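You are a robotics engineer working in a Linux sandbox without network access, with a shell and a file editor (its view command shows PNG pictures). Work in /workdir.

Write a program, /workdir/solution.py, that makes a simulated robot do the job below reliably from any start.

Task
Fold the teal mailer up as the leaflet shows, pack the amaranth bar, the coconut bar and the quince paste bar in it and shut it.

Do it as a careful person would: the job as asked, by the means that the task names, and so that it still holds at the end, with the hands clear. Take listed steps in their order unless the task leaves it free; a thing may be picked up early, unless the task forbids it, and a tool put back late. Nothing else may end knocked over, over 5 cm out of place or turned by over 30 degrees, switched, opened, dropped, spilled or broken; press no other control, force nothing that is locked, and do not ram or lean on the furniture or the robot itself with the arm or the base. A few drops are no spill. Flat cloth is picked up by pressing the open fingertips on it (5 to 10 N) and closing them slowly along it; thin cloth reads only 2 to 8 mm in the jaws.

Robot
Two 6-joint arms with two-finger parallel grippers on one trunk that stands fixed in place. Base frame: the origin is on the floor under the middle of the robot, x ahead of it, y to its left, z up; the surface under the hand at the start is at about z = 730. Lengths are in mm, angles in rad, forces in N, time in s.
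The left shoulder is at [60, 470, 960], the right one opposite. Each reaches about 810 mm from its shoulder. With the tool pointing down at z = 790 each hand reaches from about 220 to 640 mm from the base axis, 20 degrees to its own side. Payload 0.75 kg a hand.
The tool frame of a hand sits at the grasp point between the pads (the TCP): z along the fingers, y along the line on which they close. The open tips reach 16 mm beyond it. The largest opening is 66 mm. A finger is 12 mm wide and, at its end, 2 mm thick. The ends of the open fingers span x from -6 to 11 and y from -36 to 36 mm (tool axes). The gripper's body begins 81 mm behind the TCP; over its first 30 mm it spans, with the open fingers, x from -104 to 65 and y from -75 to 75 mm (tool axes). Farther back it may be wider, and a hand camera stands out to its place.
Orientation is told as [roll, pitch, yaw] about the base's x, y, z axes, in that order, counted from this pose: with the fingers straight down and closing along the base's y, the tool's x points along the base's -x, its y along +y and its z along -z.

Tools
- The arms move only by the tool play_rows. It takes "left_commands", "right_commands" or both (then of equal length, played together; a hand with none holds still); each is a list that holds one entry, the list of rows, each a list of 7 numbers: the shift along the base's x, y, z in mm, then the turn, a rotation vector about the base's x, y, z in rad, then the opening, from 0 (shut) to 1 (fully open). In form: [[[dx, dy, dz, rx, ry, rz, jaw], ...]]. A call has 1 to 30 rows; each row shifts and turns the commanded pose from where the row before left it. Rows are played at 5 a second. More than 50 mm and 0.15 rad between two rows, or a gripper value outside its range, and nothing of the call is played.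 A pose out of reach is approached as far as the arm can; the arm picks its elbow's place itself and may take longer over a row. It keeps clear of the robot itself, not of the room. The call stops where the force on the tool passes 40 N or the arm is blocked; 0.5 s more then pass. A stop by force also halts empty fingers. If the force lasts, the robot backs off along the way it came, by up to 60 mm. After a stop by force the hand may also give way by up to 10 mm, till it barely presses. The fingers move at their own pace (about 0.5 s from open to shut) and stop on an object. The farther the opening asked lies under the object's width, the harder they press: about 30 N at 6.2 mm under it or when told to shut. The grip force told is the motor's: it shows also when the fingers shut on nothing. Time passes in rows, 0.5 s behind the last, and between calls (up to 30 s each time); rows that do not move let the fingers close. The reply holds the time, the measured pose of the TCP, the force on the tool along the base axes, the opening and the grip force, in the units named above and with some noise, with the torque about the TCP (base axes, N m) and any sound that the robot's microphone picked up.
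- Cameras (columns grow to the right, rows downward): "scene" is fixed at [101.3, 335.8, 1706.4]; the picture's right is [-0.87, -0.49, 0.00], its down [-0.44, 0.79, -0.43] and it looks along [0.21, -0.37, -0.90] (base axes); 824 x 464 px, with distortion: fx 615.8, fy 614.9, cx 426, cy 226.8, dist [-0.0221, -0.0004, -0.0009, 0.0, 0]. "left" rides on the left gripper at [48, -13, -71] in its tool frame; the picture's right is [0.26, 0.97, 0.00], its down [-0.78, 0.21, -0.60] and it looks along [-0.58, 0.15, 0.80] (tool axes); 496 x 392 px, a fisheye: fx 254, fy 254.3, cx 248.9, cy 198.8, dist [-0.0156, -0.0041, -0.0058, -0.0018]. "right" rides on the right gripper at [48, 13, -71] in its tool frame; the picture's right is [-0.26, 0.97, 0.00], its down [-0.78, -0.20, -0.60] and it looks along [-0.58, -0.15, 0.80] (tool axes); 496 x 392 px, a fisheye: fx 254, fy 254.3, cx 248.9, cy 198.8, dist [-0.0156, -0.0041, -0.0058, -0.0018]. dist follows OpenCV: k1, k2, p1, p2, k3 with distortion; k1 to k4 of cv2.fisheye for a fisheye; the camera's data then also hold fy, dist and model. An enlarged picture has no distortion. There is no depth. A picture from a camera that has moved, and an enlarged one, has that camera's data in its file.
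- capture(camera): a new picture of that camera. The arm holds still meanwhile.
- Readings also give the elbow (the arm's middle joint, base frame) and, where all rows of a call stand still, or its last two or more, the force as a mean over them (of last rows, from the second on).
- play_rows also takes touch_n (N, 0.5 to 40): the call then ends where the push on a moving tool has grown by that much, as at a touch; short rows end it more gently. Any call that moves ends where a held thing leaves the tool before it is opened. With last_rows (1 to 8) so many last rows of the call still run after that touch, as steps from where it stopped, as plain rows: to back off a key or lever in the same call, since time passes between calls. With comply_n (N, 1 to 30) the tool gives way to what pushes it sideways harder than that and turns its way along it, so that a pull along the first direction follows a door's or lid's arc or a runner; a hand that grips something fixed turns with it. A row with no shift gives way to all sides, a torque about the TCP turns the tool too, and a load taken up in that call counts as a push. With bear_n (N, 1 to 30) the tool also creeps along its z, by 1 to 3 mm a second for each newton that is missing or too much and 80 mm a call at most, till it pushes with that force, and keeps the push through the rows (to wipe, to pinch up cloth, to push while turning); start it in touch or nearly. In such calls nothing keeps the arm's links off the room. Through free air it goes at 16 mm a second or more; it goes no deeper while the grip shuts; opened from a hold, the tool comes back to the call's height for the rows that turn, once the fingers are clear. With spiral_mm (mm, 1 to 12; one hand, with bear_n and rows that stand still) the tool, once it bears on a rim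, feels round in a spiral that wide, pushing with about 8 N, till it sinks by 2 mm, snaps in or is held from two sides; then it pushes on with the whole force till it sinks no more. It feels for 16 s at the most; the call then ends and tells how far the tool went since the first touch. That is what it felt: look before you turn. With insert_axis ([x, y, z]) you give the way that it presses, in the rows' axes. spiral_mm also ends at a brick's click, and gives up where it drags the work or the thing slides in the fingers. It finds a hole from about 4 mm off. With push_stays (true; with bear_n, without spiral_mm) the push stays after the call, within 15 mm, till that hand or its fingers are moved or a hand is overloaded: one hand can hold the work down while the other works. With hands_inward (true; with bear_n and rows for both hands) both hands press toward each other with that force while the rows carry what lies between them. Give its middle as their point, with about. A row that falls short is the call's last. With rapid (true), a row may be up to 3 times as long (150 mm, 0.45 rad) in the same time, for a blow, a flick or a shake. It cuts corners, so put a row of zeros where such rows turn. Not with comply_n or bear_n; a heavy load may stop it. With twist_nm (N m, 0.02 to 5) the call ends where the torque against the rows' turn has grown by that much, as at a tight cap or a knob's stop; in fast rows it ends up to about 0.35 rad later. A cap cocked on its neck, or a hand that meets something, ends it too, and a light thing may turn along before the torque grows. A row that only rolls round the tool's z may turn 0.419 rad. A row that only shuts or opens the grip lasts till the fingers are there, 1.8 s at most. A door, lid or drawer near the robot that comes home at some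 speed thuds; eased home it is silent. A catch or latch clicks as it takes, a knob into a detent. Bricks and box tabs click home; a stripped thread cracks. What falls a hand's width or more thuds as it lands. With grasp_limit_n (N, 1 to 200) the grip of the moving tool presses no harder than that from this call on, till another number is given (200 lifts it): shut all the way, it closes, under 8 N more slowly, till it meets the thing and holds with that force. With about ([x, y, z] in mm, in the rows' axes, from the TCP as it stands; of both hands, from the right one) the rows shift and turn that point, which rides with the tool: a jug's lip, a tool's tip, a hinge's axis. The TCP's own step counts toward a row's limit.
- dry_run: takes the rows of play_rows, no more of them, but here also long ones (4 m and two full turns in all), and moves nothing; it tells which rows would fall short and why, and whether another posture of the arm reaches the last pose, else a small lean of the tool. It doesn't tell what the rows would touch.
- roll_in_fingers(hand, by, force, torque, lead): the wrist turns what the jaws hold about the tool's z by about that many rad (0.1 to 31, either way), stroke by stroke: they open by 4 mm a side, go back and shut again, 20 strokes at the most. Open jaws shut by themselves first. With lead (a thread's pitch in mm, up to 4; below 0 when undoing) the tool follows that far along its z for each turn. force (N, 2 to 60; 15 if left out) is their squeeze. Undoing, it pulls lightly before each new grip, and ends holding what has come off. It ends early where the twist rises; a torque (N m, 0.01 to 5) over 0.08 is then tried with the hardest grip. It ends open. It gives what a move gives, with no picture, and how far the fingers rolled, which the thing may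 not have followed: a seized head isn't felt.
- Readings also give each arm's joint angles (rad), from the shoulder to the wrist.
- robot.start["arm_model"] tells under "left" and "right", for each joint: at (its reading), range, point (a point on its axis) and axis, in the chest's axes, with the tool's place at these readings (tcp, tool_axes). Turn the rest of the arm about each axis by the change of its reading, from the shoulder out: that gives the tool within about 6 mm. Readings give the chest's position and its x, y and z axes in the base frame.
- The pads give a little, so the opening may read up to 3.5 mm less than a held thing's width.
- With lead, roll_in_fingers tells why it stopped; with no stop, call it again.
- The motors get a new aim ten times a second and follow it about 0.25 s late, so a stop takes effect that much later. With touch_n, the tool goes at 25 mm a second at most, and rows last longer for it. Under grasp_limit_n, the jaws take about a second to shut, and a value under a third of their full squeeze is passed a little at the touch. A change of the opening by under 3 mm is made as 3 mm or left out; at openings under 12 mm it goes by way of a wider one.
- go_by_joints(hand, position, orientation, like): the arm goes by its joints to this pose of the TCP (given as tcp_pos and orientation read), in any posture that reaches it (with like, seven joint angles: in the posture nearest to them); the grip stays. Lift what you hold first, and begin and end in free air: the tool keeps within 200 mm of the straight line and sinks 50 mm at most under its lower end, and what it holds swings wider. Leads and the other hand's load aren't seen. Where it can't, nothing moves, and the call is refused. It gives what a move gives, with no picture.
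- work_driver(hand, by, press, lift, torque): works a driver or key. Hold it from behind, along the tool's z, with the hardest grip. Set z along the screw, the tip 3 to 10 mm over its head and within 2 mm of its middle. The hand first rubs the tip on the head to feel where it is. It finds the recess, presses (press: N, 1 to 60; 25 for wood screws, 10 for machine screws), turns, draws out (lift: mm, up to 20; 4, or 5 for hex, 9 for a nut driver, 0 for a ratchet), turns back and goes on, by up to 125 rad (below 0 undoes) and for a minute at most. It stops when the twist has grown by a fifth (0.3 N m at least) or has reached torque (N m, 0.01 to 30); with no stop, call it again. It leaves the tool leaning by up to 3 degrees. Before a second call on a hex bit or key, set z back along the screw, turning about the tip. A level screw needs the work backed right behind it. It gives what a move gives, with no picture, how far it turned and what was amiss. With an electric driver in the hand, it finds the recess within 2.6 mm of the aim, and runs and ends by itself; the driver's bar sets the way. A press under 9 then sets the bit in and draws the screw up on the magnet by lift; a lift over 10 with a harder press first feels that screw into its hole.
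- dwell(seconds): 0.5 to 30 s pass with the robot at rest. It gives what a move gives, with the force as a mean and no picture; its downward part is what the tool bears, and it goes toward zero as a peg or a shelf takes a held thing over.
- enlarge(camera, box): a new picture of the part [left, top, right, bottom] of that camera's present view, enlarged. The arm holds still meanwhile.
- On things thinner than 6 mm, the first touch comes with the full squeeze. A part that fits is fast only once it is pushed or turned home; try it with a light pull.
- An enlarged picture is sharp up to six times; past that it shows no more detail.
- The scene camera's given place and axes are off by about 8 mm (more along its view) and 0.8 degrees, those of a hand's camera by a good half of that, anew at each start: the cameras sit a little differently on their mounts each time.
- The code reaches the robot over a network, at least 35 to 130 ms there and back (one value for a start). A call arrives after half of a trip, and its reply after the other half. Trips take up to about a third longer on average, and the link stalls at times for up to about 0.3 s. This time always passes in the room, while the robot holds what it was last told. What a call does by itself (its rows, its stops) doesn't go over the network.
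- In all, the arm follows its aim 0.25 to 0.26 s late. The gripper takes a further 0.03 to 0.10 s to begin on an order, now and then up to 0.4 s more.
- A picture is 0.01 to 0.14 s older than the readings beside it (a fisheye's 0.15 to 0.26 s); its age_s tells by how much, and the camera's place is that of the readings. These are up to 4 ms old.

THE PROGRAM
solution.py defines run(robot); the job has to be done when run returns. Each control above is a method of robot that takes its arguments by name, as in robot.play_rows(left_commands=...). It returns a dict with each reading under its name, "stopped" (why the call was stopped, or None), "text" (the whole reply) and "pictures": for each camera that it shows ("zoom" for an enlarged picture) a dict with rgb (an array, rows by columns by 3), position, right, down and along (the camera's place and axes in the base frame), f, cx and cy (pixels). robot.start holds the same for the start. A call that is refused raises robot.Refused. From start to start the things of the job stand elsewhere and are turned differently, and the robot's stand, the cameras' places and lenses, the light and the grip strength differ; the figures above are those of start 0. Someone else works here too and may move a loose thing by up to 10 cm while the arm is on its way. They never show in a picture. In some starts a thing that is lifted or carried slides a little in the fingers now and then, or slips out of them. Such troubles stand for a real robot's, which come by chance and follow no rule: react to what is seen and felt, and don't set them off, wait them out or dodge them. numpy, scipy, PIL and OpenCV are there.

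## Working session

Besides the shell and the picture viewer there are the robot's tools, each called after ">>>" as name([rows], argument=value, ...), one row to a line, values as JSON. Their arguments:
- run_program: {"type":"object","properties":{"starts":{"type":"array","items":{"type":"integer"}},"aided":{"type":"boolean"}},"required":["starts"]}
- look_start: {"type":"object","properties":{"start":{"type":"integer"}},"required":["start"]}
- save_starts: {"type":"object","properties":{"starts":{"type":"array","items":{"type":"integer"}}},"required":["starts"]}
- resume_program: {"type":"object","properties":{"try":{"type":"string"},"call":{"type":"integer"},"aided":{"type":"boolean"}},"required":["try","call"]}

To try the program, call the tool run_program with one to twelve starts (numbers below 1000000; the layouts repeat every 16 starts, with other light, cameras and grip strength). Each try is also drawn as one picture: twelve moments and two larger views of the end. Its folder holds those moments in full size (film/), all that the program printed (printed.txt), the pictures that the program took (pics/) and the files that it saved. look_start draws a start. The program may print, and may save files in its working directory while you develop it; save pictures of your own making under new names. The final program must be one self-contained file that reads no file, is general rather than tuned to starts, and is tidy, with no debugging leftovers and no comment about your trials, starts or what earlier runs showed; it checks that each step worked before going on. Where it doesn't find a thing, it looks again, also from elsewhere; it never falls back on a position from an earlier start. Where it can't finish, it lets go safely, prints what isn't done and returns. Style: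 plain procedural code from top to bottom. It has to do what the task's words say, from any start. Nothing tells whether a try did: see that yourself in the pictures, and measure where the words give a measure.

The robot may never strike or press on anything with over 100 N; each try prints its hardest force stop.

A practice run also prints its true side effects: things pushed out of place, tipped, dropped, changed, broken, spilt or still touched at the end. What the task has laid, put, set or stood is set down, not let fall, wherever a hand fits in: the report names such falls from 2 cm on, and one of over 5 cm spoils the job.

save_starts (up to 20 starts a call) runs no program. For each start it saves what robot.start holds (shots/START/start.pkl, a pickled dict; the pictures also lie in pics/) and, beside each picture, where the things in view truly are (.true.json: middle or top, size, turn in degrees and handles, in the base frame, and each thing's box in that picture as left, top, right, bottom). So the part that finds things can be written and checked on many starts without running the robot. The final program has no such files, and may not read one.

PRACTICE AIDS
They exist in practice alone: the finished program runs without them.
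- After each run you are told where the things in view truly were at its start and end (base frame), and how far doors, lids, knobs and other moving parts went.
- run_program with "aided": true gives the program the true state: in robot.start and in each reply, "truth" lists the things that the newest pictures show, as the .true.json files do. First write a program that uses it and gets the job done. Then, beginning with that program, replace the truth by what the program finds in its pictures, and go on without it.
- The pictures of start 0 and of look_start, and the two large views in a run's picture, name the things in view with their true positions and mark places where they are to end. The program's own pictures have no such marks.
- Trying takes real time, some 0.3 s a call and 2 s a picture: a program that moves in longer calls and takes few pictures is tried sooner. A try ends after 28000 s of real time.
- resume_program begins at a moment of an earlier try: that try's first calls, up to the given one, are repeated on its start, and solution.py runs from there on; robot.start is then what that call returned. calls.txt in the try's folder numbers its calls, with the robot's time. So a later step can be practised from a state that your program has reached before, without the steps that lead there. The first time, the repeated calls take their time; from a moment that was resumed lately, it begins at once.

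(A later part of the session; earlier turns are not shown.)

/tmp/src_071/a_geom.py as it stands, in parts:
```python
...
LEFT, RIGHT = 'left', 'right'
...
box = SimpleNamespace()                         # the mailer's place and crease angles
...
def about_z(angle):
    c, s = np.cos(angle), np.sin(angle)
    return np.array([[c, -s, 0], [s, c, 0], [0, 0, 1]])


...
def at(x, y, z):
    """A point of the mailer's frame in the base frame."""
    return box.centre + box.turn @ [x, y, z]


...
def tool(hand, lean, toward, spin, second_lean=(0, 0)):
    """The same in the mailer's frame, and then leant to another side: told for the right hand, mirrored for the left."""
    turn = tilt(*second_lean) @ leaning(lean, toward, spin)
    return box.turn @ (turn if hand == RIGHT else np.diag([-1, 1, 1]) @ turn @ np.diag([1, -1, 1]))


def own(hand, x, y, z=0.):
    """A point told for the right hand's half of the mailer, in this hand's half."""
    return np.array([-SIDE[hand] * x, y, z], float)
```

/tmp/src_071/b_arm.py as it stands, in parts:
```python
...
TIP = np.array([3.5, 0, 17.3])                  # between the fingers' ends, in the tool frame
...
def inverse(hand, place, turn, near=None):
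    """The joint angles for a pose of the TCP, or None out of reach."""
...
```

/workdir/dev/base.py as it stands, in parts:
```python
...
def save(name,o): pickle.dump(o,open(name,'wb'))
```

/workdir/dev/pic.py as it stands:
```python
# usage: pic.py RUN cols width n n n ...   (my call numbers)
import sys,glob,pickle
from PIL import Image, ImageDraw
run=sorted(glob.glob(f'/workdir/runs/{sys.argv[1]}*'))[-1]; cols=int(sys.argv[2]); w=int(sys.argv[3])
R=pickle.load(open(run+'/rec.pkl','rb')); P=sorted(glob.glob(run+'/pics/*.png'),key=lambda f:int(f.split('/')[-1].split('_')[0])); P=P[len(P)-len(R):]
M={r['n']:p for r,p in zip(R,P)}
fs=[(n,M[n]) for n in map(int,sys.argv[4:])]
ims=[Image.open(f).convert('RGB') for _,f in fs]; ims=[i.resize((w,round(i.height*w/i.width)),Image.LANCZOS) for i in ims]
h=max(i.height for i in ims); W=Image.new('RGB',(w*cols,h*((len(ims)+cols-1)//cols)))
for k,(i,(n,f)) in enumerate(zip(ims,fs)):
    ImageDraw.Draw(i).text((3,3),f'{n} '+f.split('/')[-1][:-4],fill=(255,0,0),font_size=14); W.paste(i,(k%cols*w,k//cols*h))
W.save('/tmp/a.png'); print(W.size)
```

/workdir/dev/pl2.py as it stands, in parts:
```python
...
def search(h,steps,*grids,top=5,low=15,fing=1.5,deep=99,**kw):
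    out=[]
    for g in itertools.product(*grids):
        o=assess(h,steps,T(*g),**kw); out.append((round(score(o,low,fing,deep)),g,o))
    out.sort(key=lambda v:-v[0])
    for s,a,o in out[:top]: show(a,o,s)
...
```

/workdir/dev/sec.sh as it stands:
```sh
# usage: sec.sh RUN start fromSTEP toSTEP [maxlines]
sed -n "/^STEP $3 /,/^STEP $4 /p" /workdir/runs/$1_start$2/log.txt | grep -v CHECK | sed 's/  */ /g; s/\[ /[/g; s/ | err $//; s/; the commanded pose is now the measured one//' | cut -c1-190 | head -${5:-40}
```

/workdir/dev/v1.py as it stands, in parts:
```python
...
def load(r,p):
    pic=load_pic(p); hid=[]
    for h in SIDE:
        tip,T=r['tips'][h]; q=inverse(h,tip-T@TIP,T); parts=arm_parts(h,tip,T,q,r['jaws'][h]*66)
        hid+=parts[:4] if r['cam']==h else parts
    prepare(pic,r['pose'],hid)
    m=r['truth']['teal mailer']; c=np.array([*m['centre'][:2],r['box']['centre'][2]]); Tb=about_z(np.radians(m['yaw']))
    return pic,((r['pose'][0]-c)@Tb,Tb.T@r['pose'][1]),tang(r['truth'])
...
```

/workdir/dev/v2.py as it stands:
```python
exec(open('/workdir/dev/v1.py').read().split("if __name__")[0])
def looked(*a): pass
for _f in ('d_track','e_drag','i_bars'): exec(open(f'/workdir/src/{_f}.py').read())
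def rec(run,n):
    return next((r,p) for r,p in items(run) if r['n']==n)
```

```bash
cd /workdir; sh dev/sec.sh 072 88 15 16 44 | cut -c1-230; ls runs/072_start100/pics | head; sed -n 60,75p src/c_see.py
```

```text
STEP 15 roll the right side over
[404 t=816] look r 162 0.96 [1 1 0] (372,48,-93,t0)
[408 t=824] landed Router=90 Rtop=5 (372,48,-93,t0) tip [94 -15 73] miss [0 2 2] F [5 -3 1] w 27.2
[410 t=826] plunge Rtop=14 Rinner=30 (372,48,-93,t0) tip [82 -16 83] miss [-3 1 0] F [7 -3 2] w 42.0
[412 t=828] plunge Rtop=20 Rinner=66 (372,48,-93,t0) tip [71 -16 63] miss [0 1 -1] F [2 0 4] w 42.8
[414 t=830] plunge Router=83 Rtop=18 Rinner=110 (372,48,-93,t0) tip [82 -17 44] miss [5 0 -5] F [-2 2 6] w 42.9
[416 t=832] plunge RFear=89 Router=85 Rtop=15 Rinner=119 (372,48,-93,t0) tip [76 -18 45] miss [-2 0 3] F [1 -1 9] w 29.2
[418 t=834] plunge Router=90 Rtop=19 Rinner=137 (371,47,-93,t0) tip [78 -20 36] miss [-2 -2 -1] F [-1 0 3] w 20.7
[420 t=836] plunge Rtop=16 (371,47,-93,t0) tip [75 -19 28] miss [-1 -1 -1] F [2 -1 2] w 27.0
[422 t=838] plunge (371,47,-93,t0) tip [70 -18 14] miss [-1 0 1] F [5 -3 3] w 30.4
[424 t=841] snapped Rtop=47 Rinner=126 (371,47,-93,t0) tip [78 -19 14] miss [1 3 -2] F [-4 5 -3] w 14.0
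[429 t=847] pinch Rtop=61 Rinner=118 (370,46,-94,t0) tip [82 -20 14] miss [2 0 -4] F [-13 7 17] w 8.5
[433 t=852] pinch Rtop=67 Rinner=113 (368,44,-95,t0) tip [84 -23 12] miss [4 -3 -6] F [-22 7 20] w 8.7
[437 t=855] pinch Rtop=71 Rinner=110 (368,43,-95,t0) tip [85 -23 12] miss [5 -3 -6] F [-23 6 21] w 8.5
[442 t=863] look r 115 0.97 [0 3 -1] (370,46,-93,t1) Rtop=39 Rinner=80 | err Router=-38 Rinner=-7
[448 t=886] propped (370,46,-93,t0) tip [64 -20 67] miss [2 1 0] F [7 -4 3] w 56.7
[450 t=889] plunge (372,48,-92,t0) tip [73 -16 55] miss [0 1 2] F [3 2 2] w 27.6
[452 t=891] plunge Router=87 Rtop=44 Rinner=98 (372,48,-92,t0) tip [77 -20 44] miss [1 -2 2] F [1 0 3] w 23.4
[454 t=893] plunge Rtop=45 Rinner=105 (372,48,-93,t0) tip [78 -21 42] miss [-1 -3 5] F [-3 3 5] w 22.5
[455 t=895] AMISS roll the right side over | a move was cut short (out of reach) | at ['roll_side', 'roll_in', 'bear_down']
[459 t=899] AMISS roll the right side over | a move was cut short (out of reach) | at ['clear_hands', 'draw_back', 'move']
[462 t=901] AMISS roll the right side over | a move was cut short (out of reach) | at ['clear_hands', 'draw_back', 'move']
[465 t=904] AMISS roll the right side over | a move was cut short (out of reach) | at ['clear_hands', 'draw_back', 'move']
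[468 t=906] AMISS roll the right side over | a move was cut short (out of reach) | at ['clear_hands', 'draw_back', 'move']
FAILED 15
000_left.json
000_left.png
000_right.json
000_right.png
000_scene.json
000_scene.png
003_scene.json
003_scene.png
007_scene.json
007_scene.png
    r, g, b = picture['channels'] = cv2.split(image * cast.mean() / cast)
    picture['teal'] = .6 * g + .4 * b - r, (np.minimum(g, 1.15 * b) - r) / (g + 25)
    picture['warm'] = r - np.minimum(g, b), 1.5 * (r - np.minimum(g, b)) / (r + 25)
    picture['free'] = free = np.full(r.shape, 9999, np.float32)
    for distance, cloud in sorted(((np.linalg.norm(cloud - camera[0], axis=1).min(), cloud) for cloud in hiding),
                                  key=lambda pair: -pair[0]):
        cloud = (cloud[:, None] + cloud[None]).reshape(-1, 3) / 2
        ahead = (cloud - camera[0]) @ camera[1][:, 2] > .15 * np.linalg.norm(cloud - camera[0], axis=1)
        if ahead.sum() > 2:
            hull = cv2.convexHull(np.round(project(picture, cloud[ahead], camera)).astype(np.int32))
            cv2.fillConvexPoly(free, hull, float(distance))
    if picture.get('model') == 'fisheye':
        rows, columns = np.indices(r.shape)
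        free[np.hypot(columns - picture['cx'], rows - picture['cy']) > .485 * r.shape[1]] = 0
    return picture
```

```bash
cd /workdir; python3 - <<'EOF'
from PIL import Image
import glob
fs=sorted(glob.glob('runs/072_start100/pics/*scene.png'))[:2]
ims=[Image.open(f).convert('RGB') for f in fs[-1:]]
ims[0].save('/tmp/a.png'); print(fs)
EOF
```

```text
['runs/072_start100/pics/000_scene.png', 'runs/072_start100/pics/003_scene.png']
```

View /tmp/a.png

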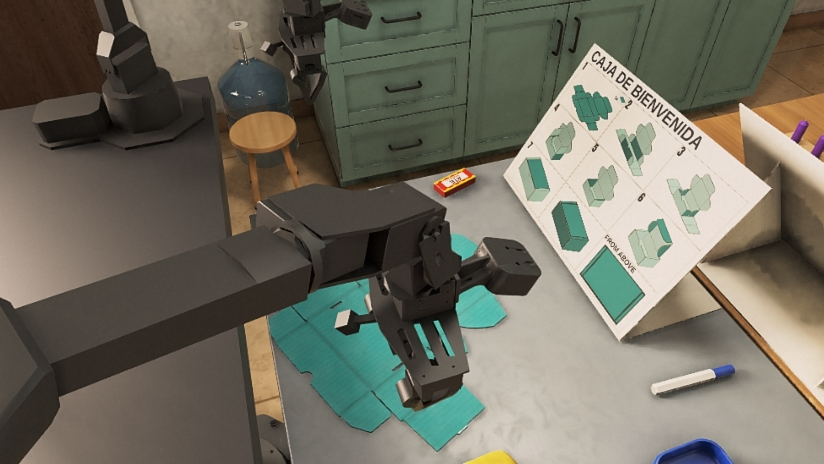

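```bash
cd /workdir; python3 - <<'EOF'
import glob,json,re,numpy as np
S={}
for f in glob.glob('runs/*/pics/000_scene.json')+glob.glob('shots/*/pics/*scene.json'):
    m=re.search(r'start(\d+)|shots/(\d+)',f); s=int(m[1] or m[2]); d=json.load(open(f)); S[s]=(np.round(d['position']),np.round(d['along'],2),round(d.get('f',0)),d.get('model'))
for s in sorted(S): print(s,*S[s],end=' | ' if s%3 else '\n')
EOF
cat runs/072_start100/pics/003_scene.json
```

```text
0 [ 101.  336. 1706.] [ 0.21 -0.37 -0.9 ] 616 radial
1 [ 189.  -74. 1693.] [ 0.28 -0.01 -0.96] 548 radial | 2 [ 285.   28. 1718.] [ 0.16 -0.06 -0.98] 477 radial | 3 [   2. -131. 1997.] [ 0.32  0.09 -0.94] 616 radial
4 [ 223.   60. 1700.] [ 0.23 -0.05 -0.97] 475 radial | 5 [ 321.   74. 1714.] [ 0.11 -0.13 -0.99] 534 radial | 6 [ 106. -102. 1665.] [ 0.33  0.14 -0.93] 485 radial
7 [  66.  -98. 1638.] [ 0.36  0.12 -0.93] 477 radial | 8 [  38.  914. 1496.] [ 0.36 -0.74 -0.57] 616 radial | 9 [ 325.  -82. 1694.] [ 0.11  0.03 -0.99] 427 radial
10 [ 301. -271. 1633.] [ 0.19  0.26 -0.95] 490 radial | 11 [ 273.   24. 1705.] [ 0.18  0.01 -0.98] 423 radial | 12 [ 100.  -45. 1640.] [ 0.29  0.09 -0.95] 478 radial
13 [  11.  -79. 2017.] [ 0.34  0.04 -0.94] 616 radial | 14 [ 295.   -6. 1753.] [ 0.16  0.01 -0.99] 420 radial | 15 [ 102.  326. 2008.] [ 0.2  -0.26 -0.94] 616 radial
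17 [ 265. -171. 1715.] [ 0.17  0.06 -0.98] 527 radial | 18 [ 110.  107. 1664.] [ 0.36 -0.18 -0.92] 520 radial
19 [  71.  -76. 2023.] [ 0.26  0.05 -0.96] 616 radial | 20 [ 298.   30. 1730.] [ 0.09 -0.02 -1.  ] 418 radial | 21 [ 180.  100. 1674.] [ 0.3  -0.16 -0.94] 520 radial
22 [ 149.  245. 2041.] [ 0.21 -0.21 -0.95] 616 radial | 25 [ 297.   40. 1678.] [ 0.19 -0.19 -0.96] 599 radial | 26 [ 240.   58. 1644.] [ 0.28 -0.15 -0.95] 549 radial | 28 [ 258.  136. 1668.] [ 0.11 -0.17 -0.98] 545 radial | 30 [ 274.   82. 1739.] [ 0.17 -0.1  -0.98] 442 radial
31 [ 162.  218. 1720.] [ 0.21 -0.24 -0.95] 542 radial | 33 [ 259.   99. 1678.] [ 0.17 -0.24 -0.95] 502 radial
38 [ 276.  265. 1706.] [ 0.11 -0.29 -0.95] 569 radial | 42 [ 322.  -60. 1666.] [ 0.13 -0.01 -0.99] 497 radial
44 [ 200.  136. 1660.] [ 0.19 -0.17 -0.97] 528 radial | 47 [ 221.   46. 1715.] [ 0.16  0.01 -0.99] 418 radial | 48 [ 125.  337. 1727.] [ 0.18 -0.36 -0.91] 616 radial
49 [ 238.   60. 1684.] [ 0.21 -0.19 -0.96] 486 radial | 50 [ 179.  160. 1683.] [ 0.26 -0.25 -0.93] 513 radial | 54 [ 266.  173. 1728.] [ 0.14 -0.21 -0.97] 547 radial
56 [ 259.   52. 1697.] [ 0.18 -0.08 -0.98] 488 radial | 57 [ 317. -119. 1688.] [ 0.14  0.02 -0.99] 431 radial
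58 [ 310.   62. 1657.] [ 0.21 -0.16 -0.97] 555 radial | 60 [ 172.  -70. 1658.] [ 0.21  0.11 -0.97] 464 radial
62 [ 238.   16. 1742.] [ 0.2  -0.   -0.98] 433 radial | 63 [ -54.  -29. 2016.] [ 0.33  0.06 -0.94] 616 radial
64 [ 262. -663. 1316.] [ 0.19  0.82 -0.53] 616 radial | 65 [ 195.  -14. 1688.] [ 0.27 -0.08 -0.96] 495 radial | 66 [ 139.   70. 1674.] [ 0.33 -0.12 -0.94] 514 radial
69 [ 270.  107. 1692.] [ 0.17 -0.17 -0.97] 514 radial
71 [-230.  -30. 2326.] [ 0.39  0.01 -0.92] 616 radial | 72 [ 182.   48. 1680.] [ 0.28 -0.08 -0.96] 507 radial
73 [ 332.  -86. 1691.] [ 0.1  0.  -1. ] 462 radial | 74 [ 313. -130. 1671.] [ 0.17  0.09 -0.98] 510 radial | 76 [ 228.  -18. 1672.] [ 0.13  0.04 -0.99] 445 radial | 78 [  79.   76. 1696.] [ 0.36 -0.07 -0.93] 487 radial
82 [  90.  -66. 1667.] [ 0.33  0.07 -0.94] 479 radial | 83 [ 208.   -4. 1698.] [ 0.2   0.01 -0.98] 479 radial | 84 [  69. -196. 2006.] [ 0.29  0.15 -0.94] 616 radial
86 [ 167.  289. 1673.] [ 0.24 -0.33 -0.91] 544 radial | 88 [ 187.  220. 1649.] [ 0.24 -0.29 -0.92] 533 radial | 89 [ 125.  -75. 1638.] [ 0.36 -0.   -0.93] 517 radial | 90 [ 328.  204. 1619.] [ 0.14 -0.32 -0.94] 578 radial
91 [ 219.  230. 1660.] [ 0.26 -0.28 -0.92] 559 radial | 92 [  48.    2. 1624.] [ 0.36  0.04 -0.93] 501 radial | 93 [  25.  132. 2005.] [ 0.33 -0.15 -0.93] 616 radial
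94 [ 274.  -24. 1752.] [ 0.15  0.05 -0.99] 498 radial | 95 [ 154.  353. 1694.] [ 0.19 -0.36 -0.91] 565 radial | 96 [ 162.  221. 1718.] [ 0.16 -0.27 -0.95] 601 radial
97 [ 298. -212. 1718.] [ 0.15  0.14 -0.98] 523 radial | 99 [  86.  -90. 1657.] [ 0.34  0.09 -0.94] 506 radial
100 [ 272. -598. 1442.] [ 0.22  0.69 -0.69] 555 radial | 103 [ 281.  -45. 1692.] [ 0.09  0.05 -1.  ] 427 radial | 105 [ 253.  -64. 1678.] [ 0.2  -0.01 -0.98] 489 radial
106 [ 319. -166. 1659.] [ 0.18  0.13 -0.97] 505 radial | 108 [ 216.  117. 1673.] [ 0.2  -0.07 -0.98] 514 radial
110 [ 216.  206. 1695.] [ 0.24 -0.27 -0.93] 510 radial | 124 [  58.    0. 1628.] [ 0.34  0.04 -0.94] 497 radial | 140 [ 247.   45. 1675.] [ 0.13 -0.02 -0.99] 469 radial | 156 [ 116.   88. 1645.] [ 0.3  -0.1  -0.95] 545 radial
{"position": [271.7, -598.3, 1442.4], "right": [0.9512, -0.3085, 0.0], "down": [-0.2119, -0.6534, -0.7268], "along": [0.2242, 0.6913, -0.6869], "f": 554.7, "cx": 426.0, "cy": 226.8, "fy": 553.9, "dist": [-0.0221, -0.0004, -0.0009, 0.0, 0], "model": "radial", "age_s": 0.041}
```

```bash
cd /workdir; cat src/e_drag.py; grep -n "find_again\|scene_view\|mailer_zoom\|stand_aside\|aside(" src/*.py | cut -c1-140; python3 - <<'EOF'
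from PIL import Image
ims=[Image.open(f'/workdir/runs/{r}/pics/000_scene.png').convert('RGB') for r in [__import__('glob').glob(f'/workdir/runs/*_start{s}')[-1].split('/')[-1] for s in (71,64,8,63)]]
W=Image.new('RGB',(1648,928))
for k,i in enumerate(ims): W.paste(i,(k%2*824,k//2*464))
W.resize((1400,788)).save('/tmp/a.png')
EOF
```

```text
# ---------------------------------------------------------------- moving the mailer on the table

FACING = -np.pi / 2                             # the lid points away from the robot
PLATFORM = 262.                                 # nearer than this the hands meet the robot's platform
# Where the mailer has to lie for the hands to reach it: x, y and yaw.
TUCK_PLACE = np.array([287, -60, FACING])
FRONT_PLACE = np.array([386, -58, FACING])
EAR_PLACE = np.array([368, -52, FACING])
SIDE_PLACES = {LEFT: np.array([372, -64, FACING + .04]), RIGHT: np.array([376, 42, FACING - .05])}
LID_PLACE = np.array([376, 38, FACING])
PACK_PLACE = np.array([375, -42, FACING])
SIDE_SPOTS = [(-178, 30), (178, 30), (-113, 30), (113, 30)]
FLAT_SPOTS = [(-178, 0), (178, 0), (-113, 0), (113, 0), (-100, 80), (100, 80), (0, 236), (0, 160), (-50, -82), (50, -82), (0, 0)]


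def in_easy_reach(hand, tip, turn, wrist_bend=0):
    try:
        joints = joints_for(hand, tip, turn)
    except Amiss:
        return False
    return joints[1] < SHOULDER_STOP - .05 and joints[4] > wrist_bend


def is_clear(parts, tip, turn, obstacles):
    """Whether these parts of a hand at this pose hold none of the obstacles' points."""
    near = (obstacles - tip) @ turn + TIP
    return not any(((near > low) & (near < high)).all(1).any() for low, high in parts)


def pressing_turn(hand, tips):
    """An outward lean at which the hand reaches all these places with a bent wrist and passes the bars, or None."""
    for lean in (18, 12, 6, 24, 30, 36):
        turn = leaning(lean, 100 * SIDE[hand], 180 - 40 * SIDE[hand])
        if (all(tip[0] > PLATFORM + 15 and in_easy_reach(hand, tip, turn, .36) for tip in tips[[0, len(tips) // 2, -1]])
                and all(is_clear(HAND_BODY, tip, turn, world.bar_points) for tip in tips)):
            return turn
    return None


def drag_plan(centre, angle, spots):
    """For each hand a spot to press, its way and the hand's turn, to slide the mailer to a new place."""
    parts = np.linspace(0, 1, int(max(np.linalg.norm(centre - box.centre) / 9, abs(angle) / .05)) + 2)
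    ways = [np.array([box.centre + (centre - box.centre) * part + about_z(angle * part) @ box.turn @ [*spot, 0]
                      for part in parts]) for spot in spots]
    usable = {hand: [(way, turn) for way in ways for turn in [pressing_turn(hand, way)] if turn is not None]
              for hand in SIDE}
    pairs = [(np.linalg.norm(a[0][0] - b[0][0]), {LEFT: a, RIGHT: b}) for a in usable[LEFT] for b in usable[RIGHT]
             if (a[0] - b[0])[:, 1].min() > 110 and np.linalg.norm(a[0][0] - b[0][0]) > 175]
    return max(pairs, key=lambda pair: pair[0])[1] if pairs else None


def drag(plan):
    """Press the fingertips on their spots and lead them along their ways."""
    travel_both({hand: (way[0] + 45 * UP, turn, 0) for hand, (way, turn) in plan.items()})
    play({hand: rows_to(hand, way[0] + 3 * UP, step=12) + rows_to(hand, push=-4 * UP) for hand, (way, _) in plan.items()})
    rows = {}
    for hand, (way, _) in plan.items():
        arms[hand].offset = arms[hand].offset + (way[0][2] - tip_pose(hand)[0][2]) * UP
        steps = np.diff(way, axis=0)
        pulls = 6 * steps / (np.linalg.norm(steps, axis=1)[:, None] + 2 / len(steps))
        rows[hand] = rows_to(hand, way[0], push=-12 * UP, step=40) + [
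            row for tip, pull in zip(way[1:], pulls) for row in rows_to(hand, tip, push=pull - 12 * UP, step=40)]
    play(rows)
    for hand, (way, _) in plan.items(): note('   drag', hand[0], 'way', np.round(way[-1] - way[0])[:2], 'lag', np.round(tip_pose(hand)[0] - way[-1]), 'F', np.round(world.reply[hand + '_ft_force']), 'spot', np.round(in_box(way[0])[:2]))  #D
    play({hand: rows_to(hand, push=np.zeros(3)) + rows_to(hand, way[-1] + 60 * UP, step=20) for hand, (way, _) in plan.items()})
    for hand in SIDE:
        arms[hand].offset = np.zeros(3)


def off_place(place):
    """The shift and the turn that bring the mailer to this place."""
    return np.append(place[:2] - box.centre[:2], 0), (place[2] - heading(box.turn) + np.pi) % (2 * np.pi) - np.pi


def lies_at(place, near, square):
    shift, angle = off_place(place)
    return np.linalg.norm(shift) < near and abs(angle) < np.radians(square)


def slide_to(place, spots):
    """Unless it lies there, slide the mailer to this place with a fingertip of each hand on it."""
    if lies_at(place, 12, 4):
        return
    for _ in range(8):
        shift, angle = off_place(place)
        for turned, shifted in ((1, 1.06), (.5, .5), (.33, .33), (.2, .5), (.3, 0), (0, .5), (.15, 0)):
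            centre = box.centre + shifted * shift - [0, 18 * (abs(angle) > .5), 0]      # turning, it keeps off the bars
            plan = drag_plan(centre, turned * angle, spots) if abs(turned * angle) < 1 else None
            if plan:
                break
        else:
            raise Amiss('the mailer lies where the hands can not slide it')
        drag(plan)
        box.centre, box.turn = centre, about_z(turned * angle) @ box.turn
        stand_aside()
        find_again(130, 30)
        tell(f'dragged {turned} {shifted}')  #D
        if lies_at(place, 9, 3):
            return
    raise Amiss('the mailer does not slide to the working place')
src/d_track.py:47:def scene_view():
src/d_track.py:64:def mailer_zoom(margin=25):
src/d_track.py:84:def find_again(radius, turn, creases=()):
src/d_track.py:86:    box.centre, box.turn, _ = search_mailer(scene_view(), world.scene_camera, np.radians(np.arange(-turn, turn + 1, 3)), r
src/d_track.py:87:    picture = mailer_zoom()
src/d_track.py:170:def aside(hand):
src/d_track.py:174:def stand_aside(*hands, jaw=None):
src/d_track.py:175:    travel_both({hand: (*aside(hand), jaw) for hand in hands or SIDE})
src/d_track.py:192:        command_outright(hand, joints_for(hand, *aside(hand)))
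src/d_track.py:197:    box.centre, box.turn, quality = search_mailer(scene_view(), world.scene_camera, np.radians(np.arange(0, 360, 4)), 500
src/d_track.py:200:    picture, seen = mailer_zoom(40), in_box_frame(world.scene_camera)
src/d_track.py:219:        stand_aside(hand)
src/e_drag.py:96:        stand_aside()
src/e_drag.py:97:        find_again(130, 30)
src/f_fold.py:153:    stand_aside()
src/f_fold.py:201:            stand_aside(RIGHT)
src/h_lid.py:55:    stand_aside(RIGHT)
src/h_lid.py:135:    stand_aside()
src/j_pack.py:237:            return stand_aside(LEFT)
src/k_main.py:49:    stand_aside()
src/k_main.py:58:                find_again(130, 30, doubts())
```

View /tmp/a.png

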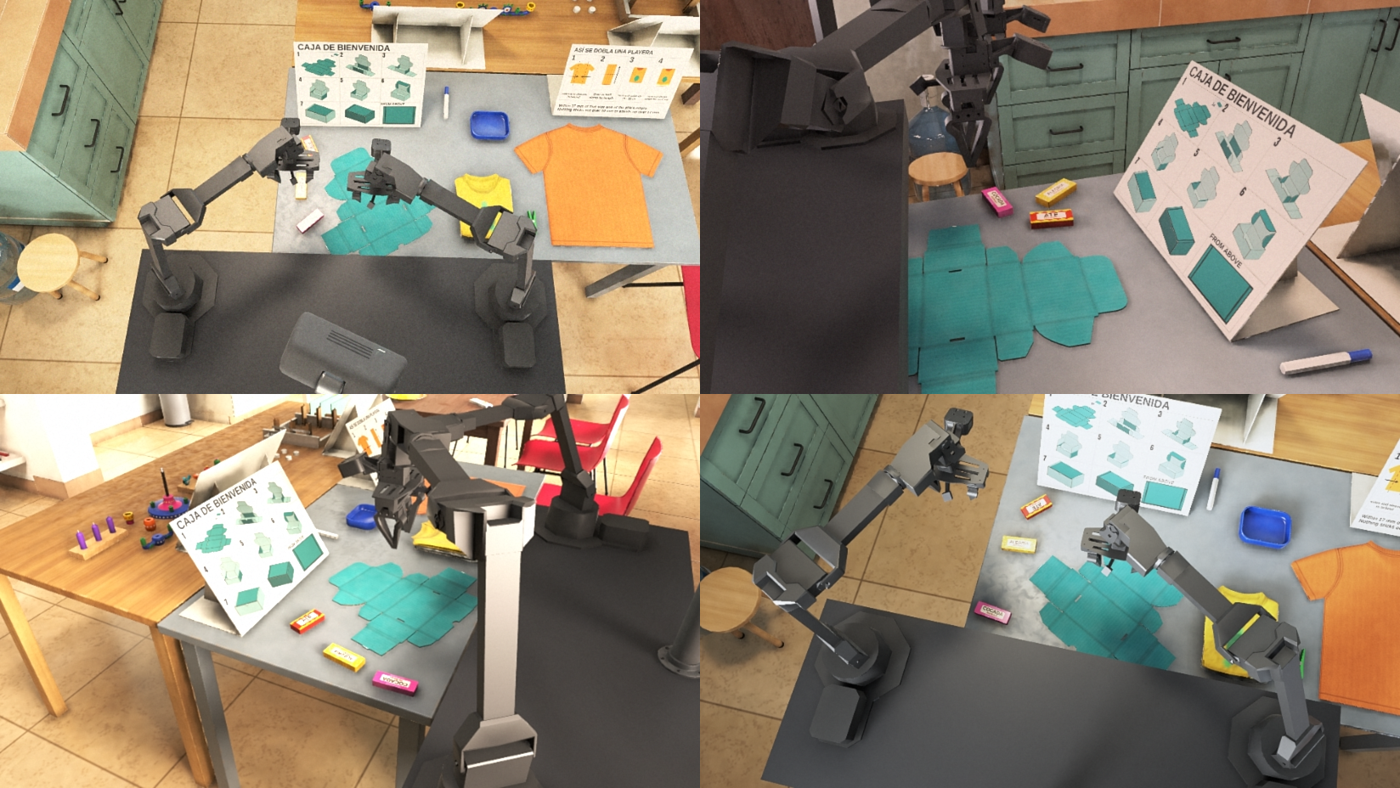

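```bash
cd /workdir; grep -n -A3 -E "^\[454" runs/072_start88/log.txt | cut -c1-400; grep -E "TEXT 4[45]" runs/072_start88/log.txt | cut -c1-260; sed -n 443,458p runs/072_start88/calls.txt | cut -c1-200; python3 - <<'EOF'
import os,sys
os.chdir('/workdir'); exec(open('/workdir/dev/v2.py').read())
box.centre=np.array([371,47,731.5]); box.turn=about_z(np.radians(-93))
for h,c,yaw in ((RIGHT,(371,47),-93),(LEFT,(372,-64),-87.7)):
  box.centre=np.array([*c,731.5]); box.turn=about_z(np.radians(yaw))
  for lean,sl in ((40,10),(30,10),(20,10),(40,0),(40,20),(32,16)):
    T=tool(h,lean,0,90,(sl,-90))
    print(h,lean,sl,[np.round(inverse(h,at(*own(h,*p))-T@TIP,T)[[1,3,4,5]],2).tolist() for p in ((145,-30,100),(102,-20,47),(64,-20,67))])
EOF
```

```text
159:[454 t=893]   plunge Rtop=45 Rinner=105 (372,48,-93,t0) tip [ 78 -21  42] miss [-1 -3  5] F [-3  3  5] w 22.5
160-[455 t=895] AMISS roll the right side over | a move was cut short (out of reach) | at ['roll_side', 'roll_in', 'bear_down']
161-[459 t=899] AMISS roll the right side over | a move was cut short (out of reach) | at ['clear_hands', 'draw_back', 'move']
162-[462 t=901] AMISS roll the right side over | a move was cut short (out of reach) | at ['clear_hands', 'draw_back', 'move']
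443 871.6 s play_rows
444 878.2 s play_rows
445 881.6 s play_rows
446 883.2 s play_rows
447 885.8 s play_rows
448 886.1 s capture
449 889.2 s play_rows
450 889.5 s capture
451 891.4 s play_rows
452 891.7 s capture
453 893.3 s play_rows
454 893.6 s capture
455 894.9 s play_rows
456 895.7 s go_by_joints
457 896.5 s go_by_joints
458 898.0 s play_rows
right 40 10 [[0.3, 1.49, 0.34, 2.55], [0.53, 1.77, 0.31, 2.31], [0.53, 1.41, 0.27, 2.73]]
right 30 10 [[0.29, 0.65, 0.32, -2.85], [0.51, 0.76, 0.24, -2.93], [0.54, 0.46, 0.32, -2.58]]
right 20 10 [[0.32, 0.13, 0.49, -2.3], [0.54, 0.11, 0.42, -2.26], [0.58, 0.05, 0.54, -2.16]]
right 40 0 [[0.33, 1.23, 0.51, 2.87], [0.55, 1.38, 0.45, 2.75], [0.57, 1.17, 0.45, 3.03]]
right 40 20 [[0.28, 2.17, 0.23, 1.81], [0.52, 2.51, 0.26, 1.51], [0.52, 2.26, 0.15, 1.81]]
right 32 16 [[0.27, 0.82, 0.17, -3.06], [0.5, 1.21, 0.11, 2.87], [0.52, 0.42, 0.17, -2.58]]
left 40 10 [[0.33, 1.42, 0.33, 2.63], [0.55, 1.67, 0.3, 2.42], [0.57, 1.29, 0.27, 2.86]]
left 30 10 [[0.33, 0.6, 0.34, -2.79], [0.55, 0.67, 0.27, -2.83], [0.58, 0.41, 0.35, -2.53]]
left 20 10 [[0.36, 0.12, 0.51, -2.29], [0.57, 0.1, 0.45, -2.24], [0.62, 0.05, 0.58, -2.15]]
left 40 0 [[0.37, 1.19, 0.51, 2.93], [0.58, 1.32, 0.45, 2.83], [0.6, 1.11, 0.46, 3.11]]
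left 40 20 [[0.31, 2.09, 0.21, 1.9], [0.54, 2.44, 0.23, 1.58], [0.55, 2.07, 0.13, 2.0]]
left 32 16 [[0.31, 0.71, 0.19, -2.94], [0.53, 0.94, 0.12, -3.14], [0.56, 0.34, 0.2, -2.5]]
```

```bash
cd /workdir; for s in 86 90 91 105 96 97 103 106 110 99; do echo -n "$s: "; grep -E 'landed|plunge|snapped|pinch|pressed' runs/072_start$s/log.txt | python3 -c "
import sys,re
o='';n=0
for l in sys.stdin:
    k=l.split()[2]; t=re.search(r'[LR]top=(\d+)',l); i=re.search(r'[LR]inner=(\d+)',l)
    n=0 if k=='landed' else n+1
    if k=='landed': o+=' || '
    if n<4 or k!='plunge': o+=(k[:2] if k!='plunge' else '')+(t[1] if t else '')+'/'+(i[1] if i else '')+' '
print(o)"; done; grep -h "close look" runs/072_*/log.txt | awk '{printf "%s%s/%s ", $5,$6,$8}'; echo; grep -h "beside" runs/072_*/log.txt | sed 's/.*beside//' | tr -d '\n' | tr -s ' '; echo; for s in 105 99 103; do grep -B3 -A6 "has been moved" runs/072_start$s/log.txt | cut -c1-150 | grep -v "look [lr]"; echo; done
```

```text
86:  || la6/15 45/24 69/ 93/32 sn70/107 pi77/103 pi85/95  || la8/16 44/26 78/25 99/31 sn70/109 pi77/103 pi84/96 
90:  || la3/ 34/30 69/ 87/38 sn70/107 pi81/100  || la4/20 32/36 61/ 90/ sn70/107 pi74/ pi84/97 
91:  || la8/ 31/24 59/ 87/28 sn70/107 pi83/97  || la5/22 36/37 60/ 88/ sn72/103 pi81/100 
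105:  || la/ 39/18 70/ 89/28 sn70/109 pi74/107 pi83/98  || la7/17 32/30 54/ 91/ sn70/109 pi74/106 pi83/98 
96:  || la/ 26/39 55/ 87/ sn78/101 pi82/99  || la6/21 34/34 61/ 98/ sn70/108 pi79/101 pi87/94 
97:  || la4/20 27/36 54/ 92/ sn71/104 pi74/106 pi84/96  || la7/22 38/33 70/ 89/37 sn70/106 pi74/ pi81/99 
103:  || la8/ 43/23 74/ 93/27 sn70/108 pi78/102 pi86/94  || la15/13 54/19 80/ 100/27 sn70/108 pi81/100 
106:  || la11/ 40/18 65/ 91/22 sn70/108 pi83/98  || la6/22 35/36 60/ 89/38 sn70/107 pi75/105 pi81/99 
110:  || la/ 32/35 66/ 88/39 sn70/108 pi78/103 pi86/94  || la7/21 37/32 71/ 98/30 sn70/109 pi77/103 pi82/98 
99:  || la/ 18/24 58/27 63/67 sn/106 pi74/ pi81/100  || la7/ 15/31 49/38 65/66 sn/106 pi74/ pi81/99 
ama1.0/13 coc1.0/13 qui1.0/13 coc1.0/13 ama0.0/13 ama1.0/13 ama1.0/13 coc1.0/13 ama1.0/13 coc1.0/13 coc0.06/13 coc1.0/13 qui1.0/13 qui1.0/13 ama1.0/13 coc0.97/13 coc0.94/13 ama1.0/13 qui1.0/13 qui1.0/13 ama0.97/13 coc1.0/13 coc1.0/13 coc1.0/13 coc1.0/13 ama1.0/13 qui1.0/13 coc1.0/13 ama1.0/13 qui1.0/13 coc1.0/13 qui1.0/13 ama1.0/13 coc1.0/13 ama0.88/13 coc1.0/13 coc1.0/13 ama0.97/13 ama1.0/13 qui1.0/13 qui1.0/13 ama1.0/13 coc1.0/13 ama1.0/13 coc1.0/13 qui1.0/13 qui1.0/13 coc1.0/13 qui1.0/13 ama1.0/13 coc1.0/13 ama1.0/13 ama1.0/13 coc1.0/13 coc1.0/13 qui1.0/13 coc1.0/13 ama1.0/13 coc0.19/13 coc1.0/13 qui1.0/13 coc0.97/13 ama1.0/13 
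 [-0. -1. 5.] [-3. 1. 3.] [ 0. -1. 5.] [ 1. -1. 4.] [-0. -1. 5.] [-0. 1. 2.] [0. 1. 4.] [ 1. -2. 4.] [-2. -0. 5.] [ 2. -2. 7.] [-0. 0. 6.] [-1. 2. 4.] [0. 1. 4.] [ 1. -1. 4.] [ 1. -1. 5.] [ 2. -2. 7.] [ 0. -1. 5.] [1. 0. 3.] [0. 1. 4.] [-1. 1. 4.] [2. 1. 5.] [-0. -0. 4.] [ 1. -1. 5.] [-0. 0. 4.] [-2. 1. 2.] [-1. -1. 4.] [0. 0. 5.] [1. 1. 5.] [ 1. -1. 6.] [-1. 1. 3.] [-1. 1. 4.] [0. 1. 4.] [-0. 2. 3.] [ 2. -2. 7.] [ 0. -1. 5.] [-1. -0. 4.] [ 0. -1. 5.] [ 0. -0. 4.] [1. 1. 4.] [-0. 0. 5.] [ 1. -2. 3.] [ 3. -2. 5.] [-1. 0. 4.] [-2. -2. 4.] [-1. 2. 1.] [ 2. -2. 5.] [0. 0. 5.] [ 1. -0. 5.] [ 1. -2. 5.] [-1. -2. 6.] [-1. 0. 5.] [ 2. -2. 5.] [-0. 1. 5.] [ 1. -1. 5.] [-2. 3. 4.] [1. 2. 6.] [-1. -2. 7.] [-1. -0. 5.] [ 3. -4. 6.] [-1. -0. 5.]
[580 t=1144]   coc left true [548, 162, 738] -1 t0 tip [496. 156. 806.] w 40.0 g 0.0 (377,-36,-90,t0) 
[586 t=1157]  saw coc [555. 160.   2.] -1 1.22 true [548, 162, 738] -1 t0
[588 t=1160]   close look coc 0.06 gap 13
[588 t=1160] AMISS pack the second bar | the coconut bar has been moved | at ['pack_bar', 'take_next_bar', 'take_bar']
[598 t=1181]  saw coc 0 true [492, 143, 738] -1 t0
[598 t=1181]  saw ama [381. -36.   1.] 91 1.36 true [375, -32, 741] 90 t0
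[605 t=1195]  saw coc [498. 141.   1.] -1 1.25 true [492, 143, 738] -1 t0
[607 t=1198]   close look coc 1.0 gap 13
[608 t=1200]   beside [ 2. -2.  7.]

STEP 1 make room on the table
[26 t=42]  saw coc [373. 143.  -0.] 134 1.32 true [371, 143, 738] 134 t0
[28 t=44]   close look coc 0.19 gap 13
[28 t=44] AMISS make room on the table | the coconut bar has been moved | at ['clear_work_zone', 'move_bar', 'take_bar']
[40 t=62]  saw ama [472. 164.   0.] 97 1.34 true [469, 162, 738] -83 t0
[42 t=65]  saw coc [332. 192.  -0.] 134 1.32 true [330, 192, 738] 134 t0
[44 t=68]   close look coc 1.0 gap 13
[45 t=70]   beside [-1. -2.  7.]
[50 t=75]   coc gripped true [331, 192, 738] 134 t0 tip [331. 191. 732.] w 31.5 g 6.4 (348,-111,-68,t0) 
[55 t=80]   coc down true [472, 160, 754] 98 t0 tip [473. 160. 747.] w 31.5 g 6.8 (348,-111,-68,t0) 

[525 t=1048]  saw ama [505. 208.   1.] 0 1.28 true [506, 200, 738] 179 t0
[527 t=1051]   close look ama 0.0 gap 13
[527 t=1051] AMISS pack the third bar | the amaranth bar has been moved | at ['pack_bar', 'take_next_bar', 'take_bar']
[544 t=1082]  saw ama [514. 155.   2.] 0 1.27 true [514, 147, 738] 179 t0
[546 t=1084]   close look ama 1.0 gap 13
[547 t=1085]   beside [-0. -1.  5.]
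[552 t=1091]   ama gripped true [514, 148, 738] 179 t0 tip [514. 156. 732.] w 34.1 g 6.2 (376,-41,-91,t0) 
[558 t=1101]   ama down true [373, -40, 772] 89 t0 tip [376. -36. 768.] w 34.3 g 6.7 (376,-41,-91,t0) 
```

```bash
cd /workdir; sh dev/sec.sh 072 97 22 23 14 | cut -c1-200; sh dev/sec.sh 072 110 1 2 50 | cut -c1-170
```

```text
STEP 22 shut the lid
[621 t=1199] look l 153 0.97 [0 2 0] (379,-36,-90,t0)
[625 t=1205] look r 87 0.88 [5 2 -3] (379,-36,-90,t1) Ltop=95 Linner=84 | err Ltop=-14 Linner=14
[628 t=1214] tipped lid=45 Lwing=88 (354,-30,-105,t0) tip [40 -11 89] miss [0 5 4] F [0 5 4] w 0.0
[631 t=1218] look r 32 0.16 [0 7 -1] (354,-30,-105,t0) back=91 lid=8 | err lid=5 tuck=-7 Ltop=-14 Linner=14 Lwing=-14
[631 t=1218] look r 31 0.26 [-16 30 -13] (354,-30,-105,t0) | err lid=16 Ltop=-14 Linner=14 Lwing=-14
[631 t=1218] look r 45 0.21 [-6 11 -1] (354,-30,-105,t0) | err Ltop=-14 Linner=14 Lwing=-14
[631 t=1218] AMISS shut the lid | the right camera does not see the mailer as it should lie | at ['shut_lid', 'tip_lid', 'measure']
[642 t=1260] look r 52 0.79 [-1 -1 0] (354,-28,-105,t0) | err lid=12 Ltop=-14 Linner=14 Lwing=-13
[654 t=1277] look l 152 0.83 [0 2 0] (374,-43,-90,t0) | err Ltop=-14 Linner=14 Lwing=-9
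[659 t=1287] look r 110 0.87 [3 2 1] (374,-42,-90,t0) | err Ltop=-14 Linner=14 Lwing=-9
[662 t=1294] tipped lid=72 (374,-42,-90,t0) tip [40 -18 85] miss [0 1 2] F [0 2 3] w 0.0
[665 t=1298] look r 193 0.97 [-1 0 1] (374,-42,-90,t0) lid=33 | err Ltop=-14 Linner=14 Lwing=-10
[668 t=1303] look r 112 0.93 [-2 0 1] (374,-42,-90,t0) | err Ltop=-14 Linner=14 Lwing=-10
STEP 1 make room on the table
[26 t=43] saw qui [606. 131. -2.] 158 1.36 true [597, 139, 738] 160 t0
[28 t=48] saw ama [342. 70. -5.] 79 1.29 true [334, 78, 738] -100 t0
[30 t=50] close look ama 0.97 gap 13
[31 t=52] beside [0. 1. 4.]
[36 t=57] ama gripped true [336, 78, 738] -100 t0 tip [343. 68. 734.] w 34.2 g 5.9 (438,-93,-130,t0) 
[41 t=64] ama down true [596, 140, 755] -21 t0 tip [609. 130. 752.] w 34.2 g 5.4 (438,-93,-130,t0) 
[44 t=68] ama left true [596, 140, 754] -21 t0 tip [586. 140. 835.] w 44.3 g 0.1 (438,-93,-130,t0) 
[50 t=78] saw ama [605. 132. 15.] 158 1.31 true [596, 140, 754] -21 t0
[52 t=81] saw coc [268. 115. -2.] 107 1.31 true [259, 122, 738] 108 t0
[54 t=84] close look coc 1.0 gap 13
[55 t=85] beside [-1. 1. 4.]
[60 t=91] coc gripped true [260, 121, 738] 108 t0 tip [268. 114. 735.] w 32.5 g 5.9 (438,-93,-130,t0) 
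 TEXT 61 stopped in row 5 (left hand): the held thing left the tool
[61 t=94] AMISS make room on the table | a move was cut short (stopped in row 5 (left hand): the held thing left the tool) | at ['clear_work_zone', 'move_bar', 'lift']
[74 t=112] saw ama [604. 132. 16.] 158 1.31 true [596, 140, 754] -21 t0
[76 t=116] saw coc [269. 116. -2.] 106 1.3 true [259, 122, 738] 107 t0
[78 t=119] close look coc 1.0 gap 13
[79 t=120] beside [2. 1. 5.]
[84 t=126] coc gripped true [260, 122, 738] 108 t0 tip [268. 113. 735.] w 32.3 g 5.8 (438,-93,-130,t0) 
 TEXT 86 stopped in row 9 (left hand): the held thing left the tool
[86 t=131] AMISS make room on the table | a move was cut short (stopped in row 9 (left hand): the held thing left the tool) | at ['clear_work_zone', 'move_bar', 'move']
[99 t=148] saw ama [604. 131. 17.] 158 1.3 true [596, 140, 754] -21 t0
[101 t=151] saw coc [345. 118. -2.] 118 1.31 true [336, 124, 738] 120 t0
[103 t=154] close look coc 1.0 gap 13
[104 t=156] beside [-0. -0. 4.]
[109 t=161] coc gripped true [338, 125, 739] 120 t0 tip [349. 115. 737.] w 31.5 g 7.8 (438,-93,-130,t0) 
[114 t=170] coc down true [590, 143, 767] 159 t0 tip [605. 132. 766.] w 31.7 g 8.2 (438,-93,-130,t0) 
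[117 t=173] coc left true [590, 144, 770] 159 t0 tip [577. 143. 842.] w 39.5 g 0.0 (438,-93,-130,t0) 
STEP 2 crease the tuck flap
```

```bash
cd /workdir; grep -E "Lwing" runs/072_start97/log.txt | cut -c1-160 | head; for s in 86 90 91 105 96 103 106 110 99; do echo -n "$s: "; grep -oE " Lwing=[0-9]+" runs/072_start$s/log.txt | tr -d '\n'; echo; done; python3 dev/pic.py 072_start97 2 600 621 625 628 662
```

```text
[504 t=986]   bent lid=-6 Lwing=156 (379,39,-92,t1) tip [-40  37  98] miss [-1  0 -1] F [-3 -5  2] w 0.0
[508 t=1006]  look l 125 0.95 [-4 -2  1] (379,38,-93,t1) Lwing=93 | err 
[514 t=1020]   bent back=86 lid=-80 Lwing=95 (378,38,-93,t0) tip [-48 103 113] miss [ 1 -3  1] F [-1 -7  2] w 0.0
[518 t=1030]  look l 142 0.95 [-2  0  0] (378,38,-93,t1) back=89 lid=-47 Lwing=93 | err 
[582 t=1142]   coc down true [376, -37, 759] -90 t1 tip [376. -37. 757.] w 31.4 g 8.6 (378,-37,-90,t0) Lwing=89
[585 t=1146]   coc left true [376, -35, 757] -89 t0 tip [373.   9. 832.] w 40.6 g 0.0 (379,-36,-90,t0) Lwing=75
[628 t=1214]   tipped lid=45 Lwing=88 (354,-30,-105,t0) tip [ 40 -11  89] miss [0 5 4] F [0 5 4] w 0.0
[631 t=1218]  look r 32 0.16 [ 0  7 -1] (354,-30,-105,t0) back=91 lid=8 | err lid=5 tuck=-7 Ltop=-14 Linner=14 Lwing=-14
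[631 t=1218]  look r 31 0.26 [-16  30 -13] (354,-30,-105,t0)  | err lid=16 Ltop=-14 Linner=14 Lwing=-14
[631 t=1218]  look r 45 0.21 [-6 11 -1] (354,-30,-105,t0)  | err Ltop=-14 Linner=14 Lwing=-14
86:  Lwing=159 Lwing=96 Lwing=99 Lwing=96 Lwing=96
90:  Lwing=156 Lwing=94 Lwing=96 Lwing=94 Lwing=94
91:  Lwing=158 Lwing=95 Lwing=97 Lwing=95 Lwing=87 Lwing=89 Lwing=89
105:  Lwing=157 Lwing=95 Lwing=97 Lwing=95 Lwing=94
96:  Lwing=156 Lwing=95 Lwing=97 Lwing=95 Lwing=95
103:  Lwing=159 Lwing=96 Lwing=98 Lwing=95 Lwing=95
106:  Lwing=156 Lwing=93 Lwing=95 Lwing=93 Lwing=93
110:  Lwing=150 Lwing=90 Lwing=93 Lwing=90 Lwing=90
99:  Lwing=154 Lwing=94 Lwing=97 Lwing=94 Lwing=94
(1200, 948)
```

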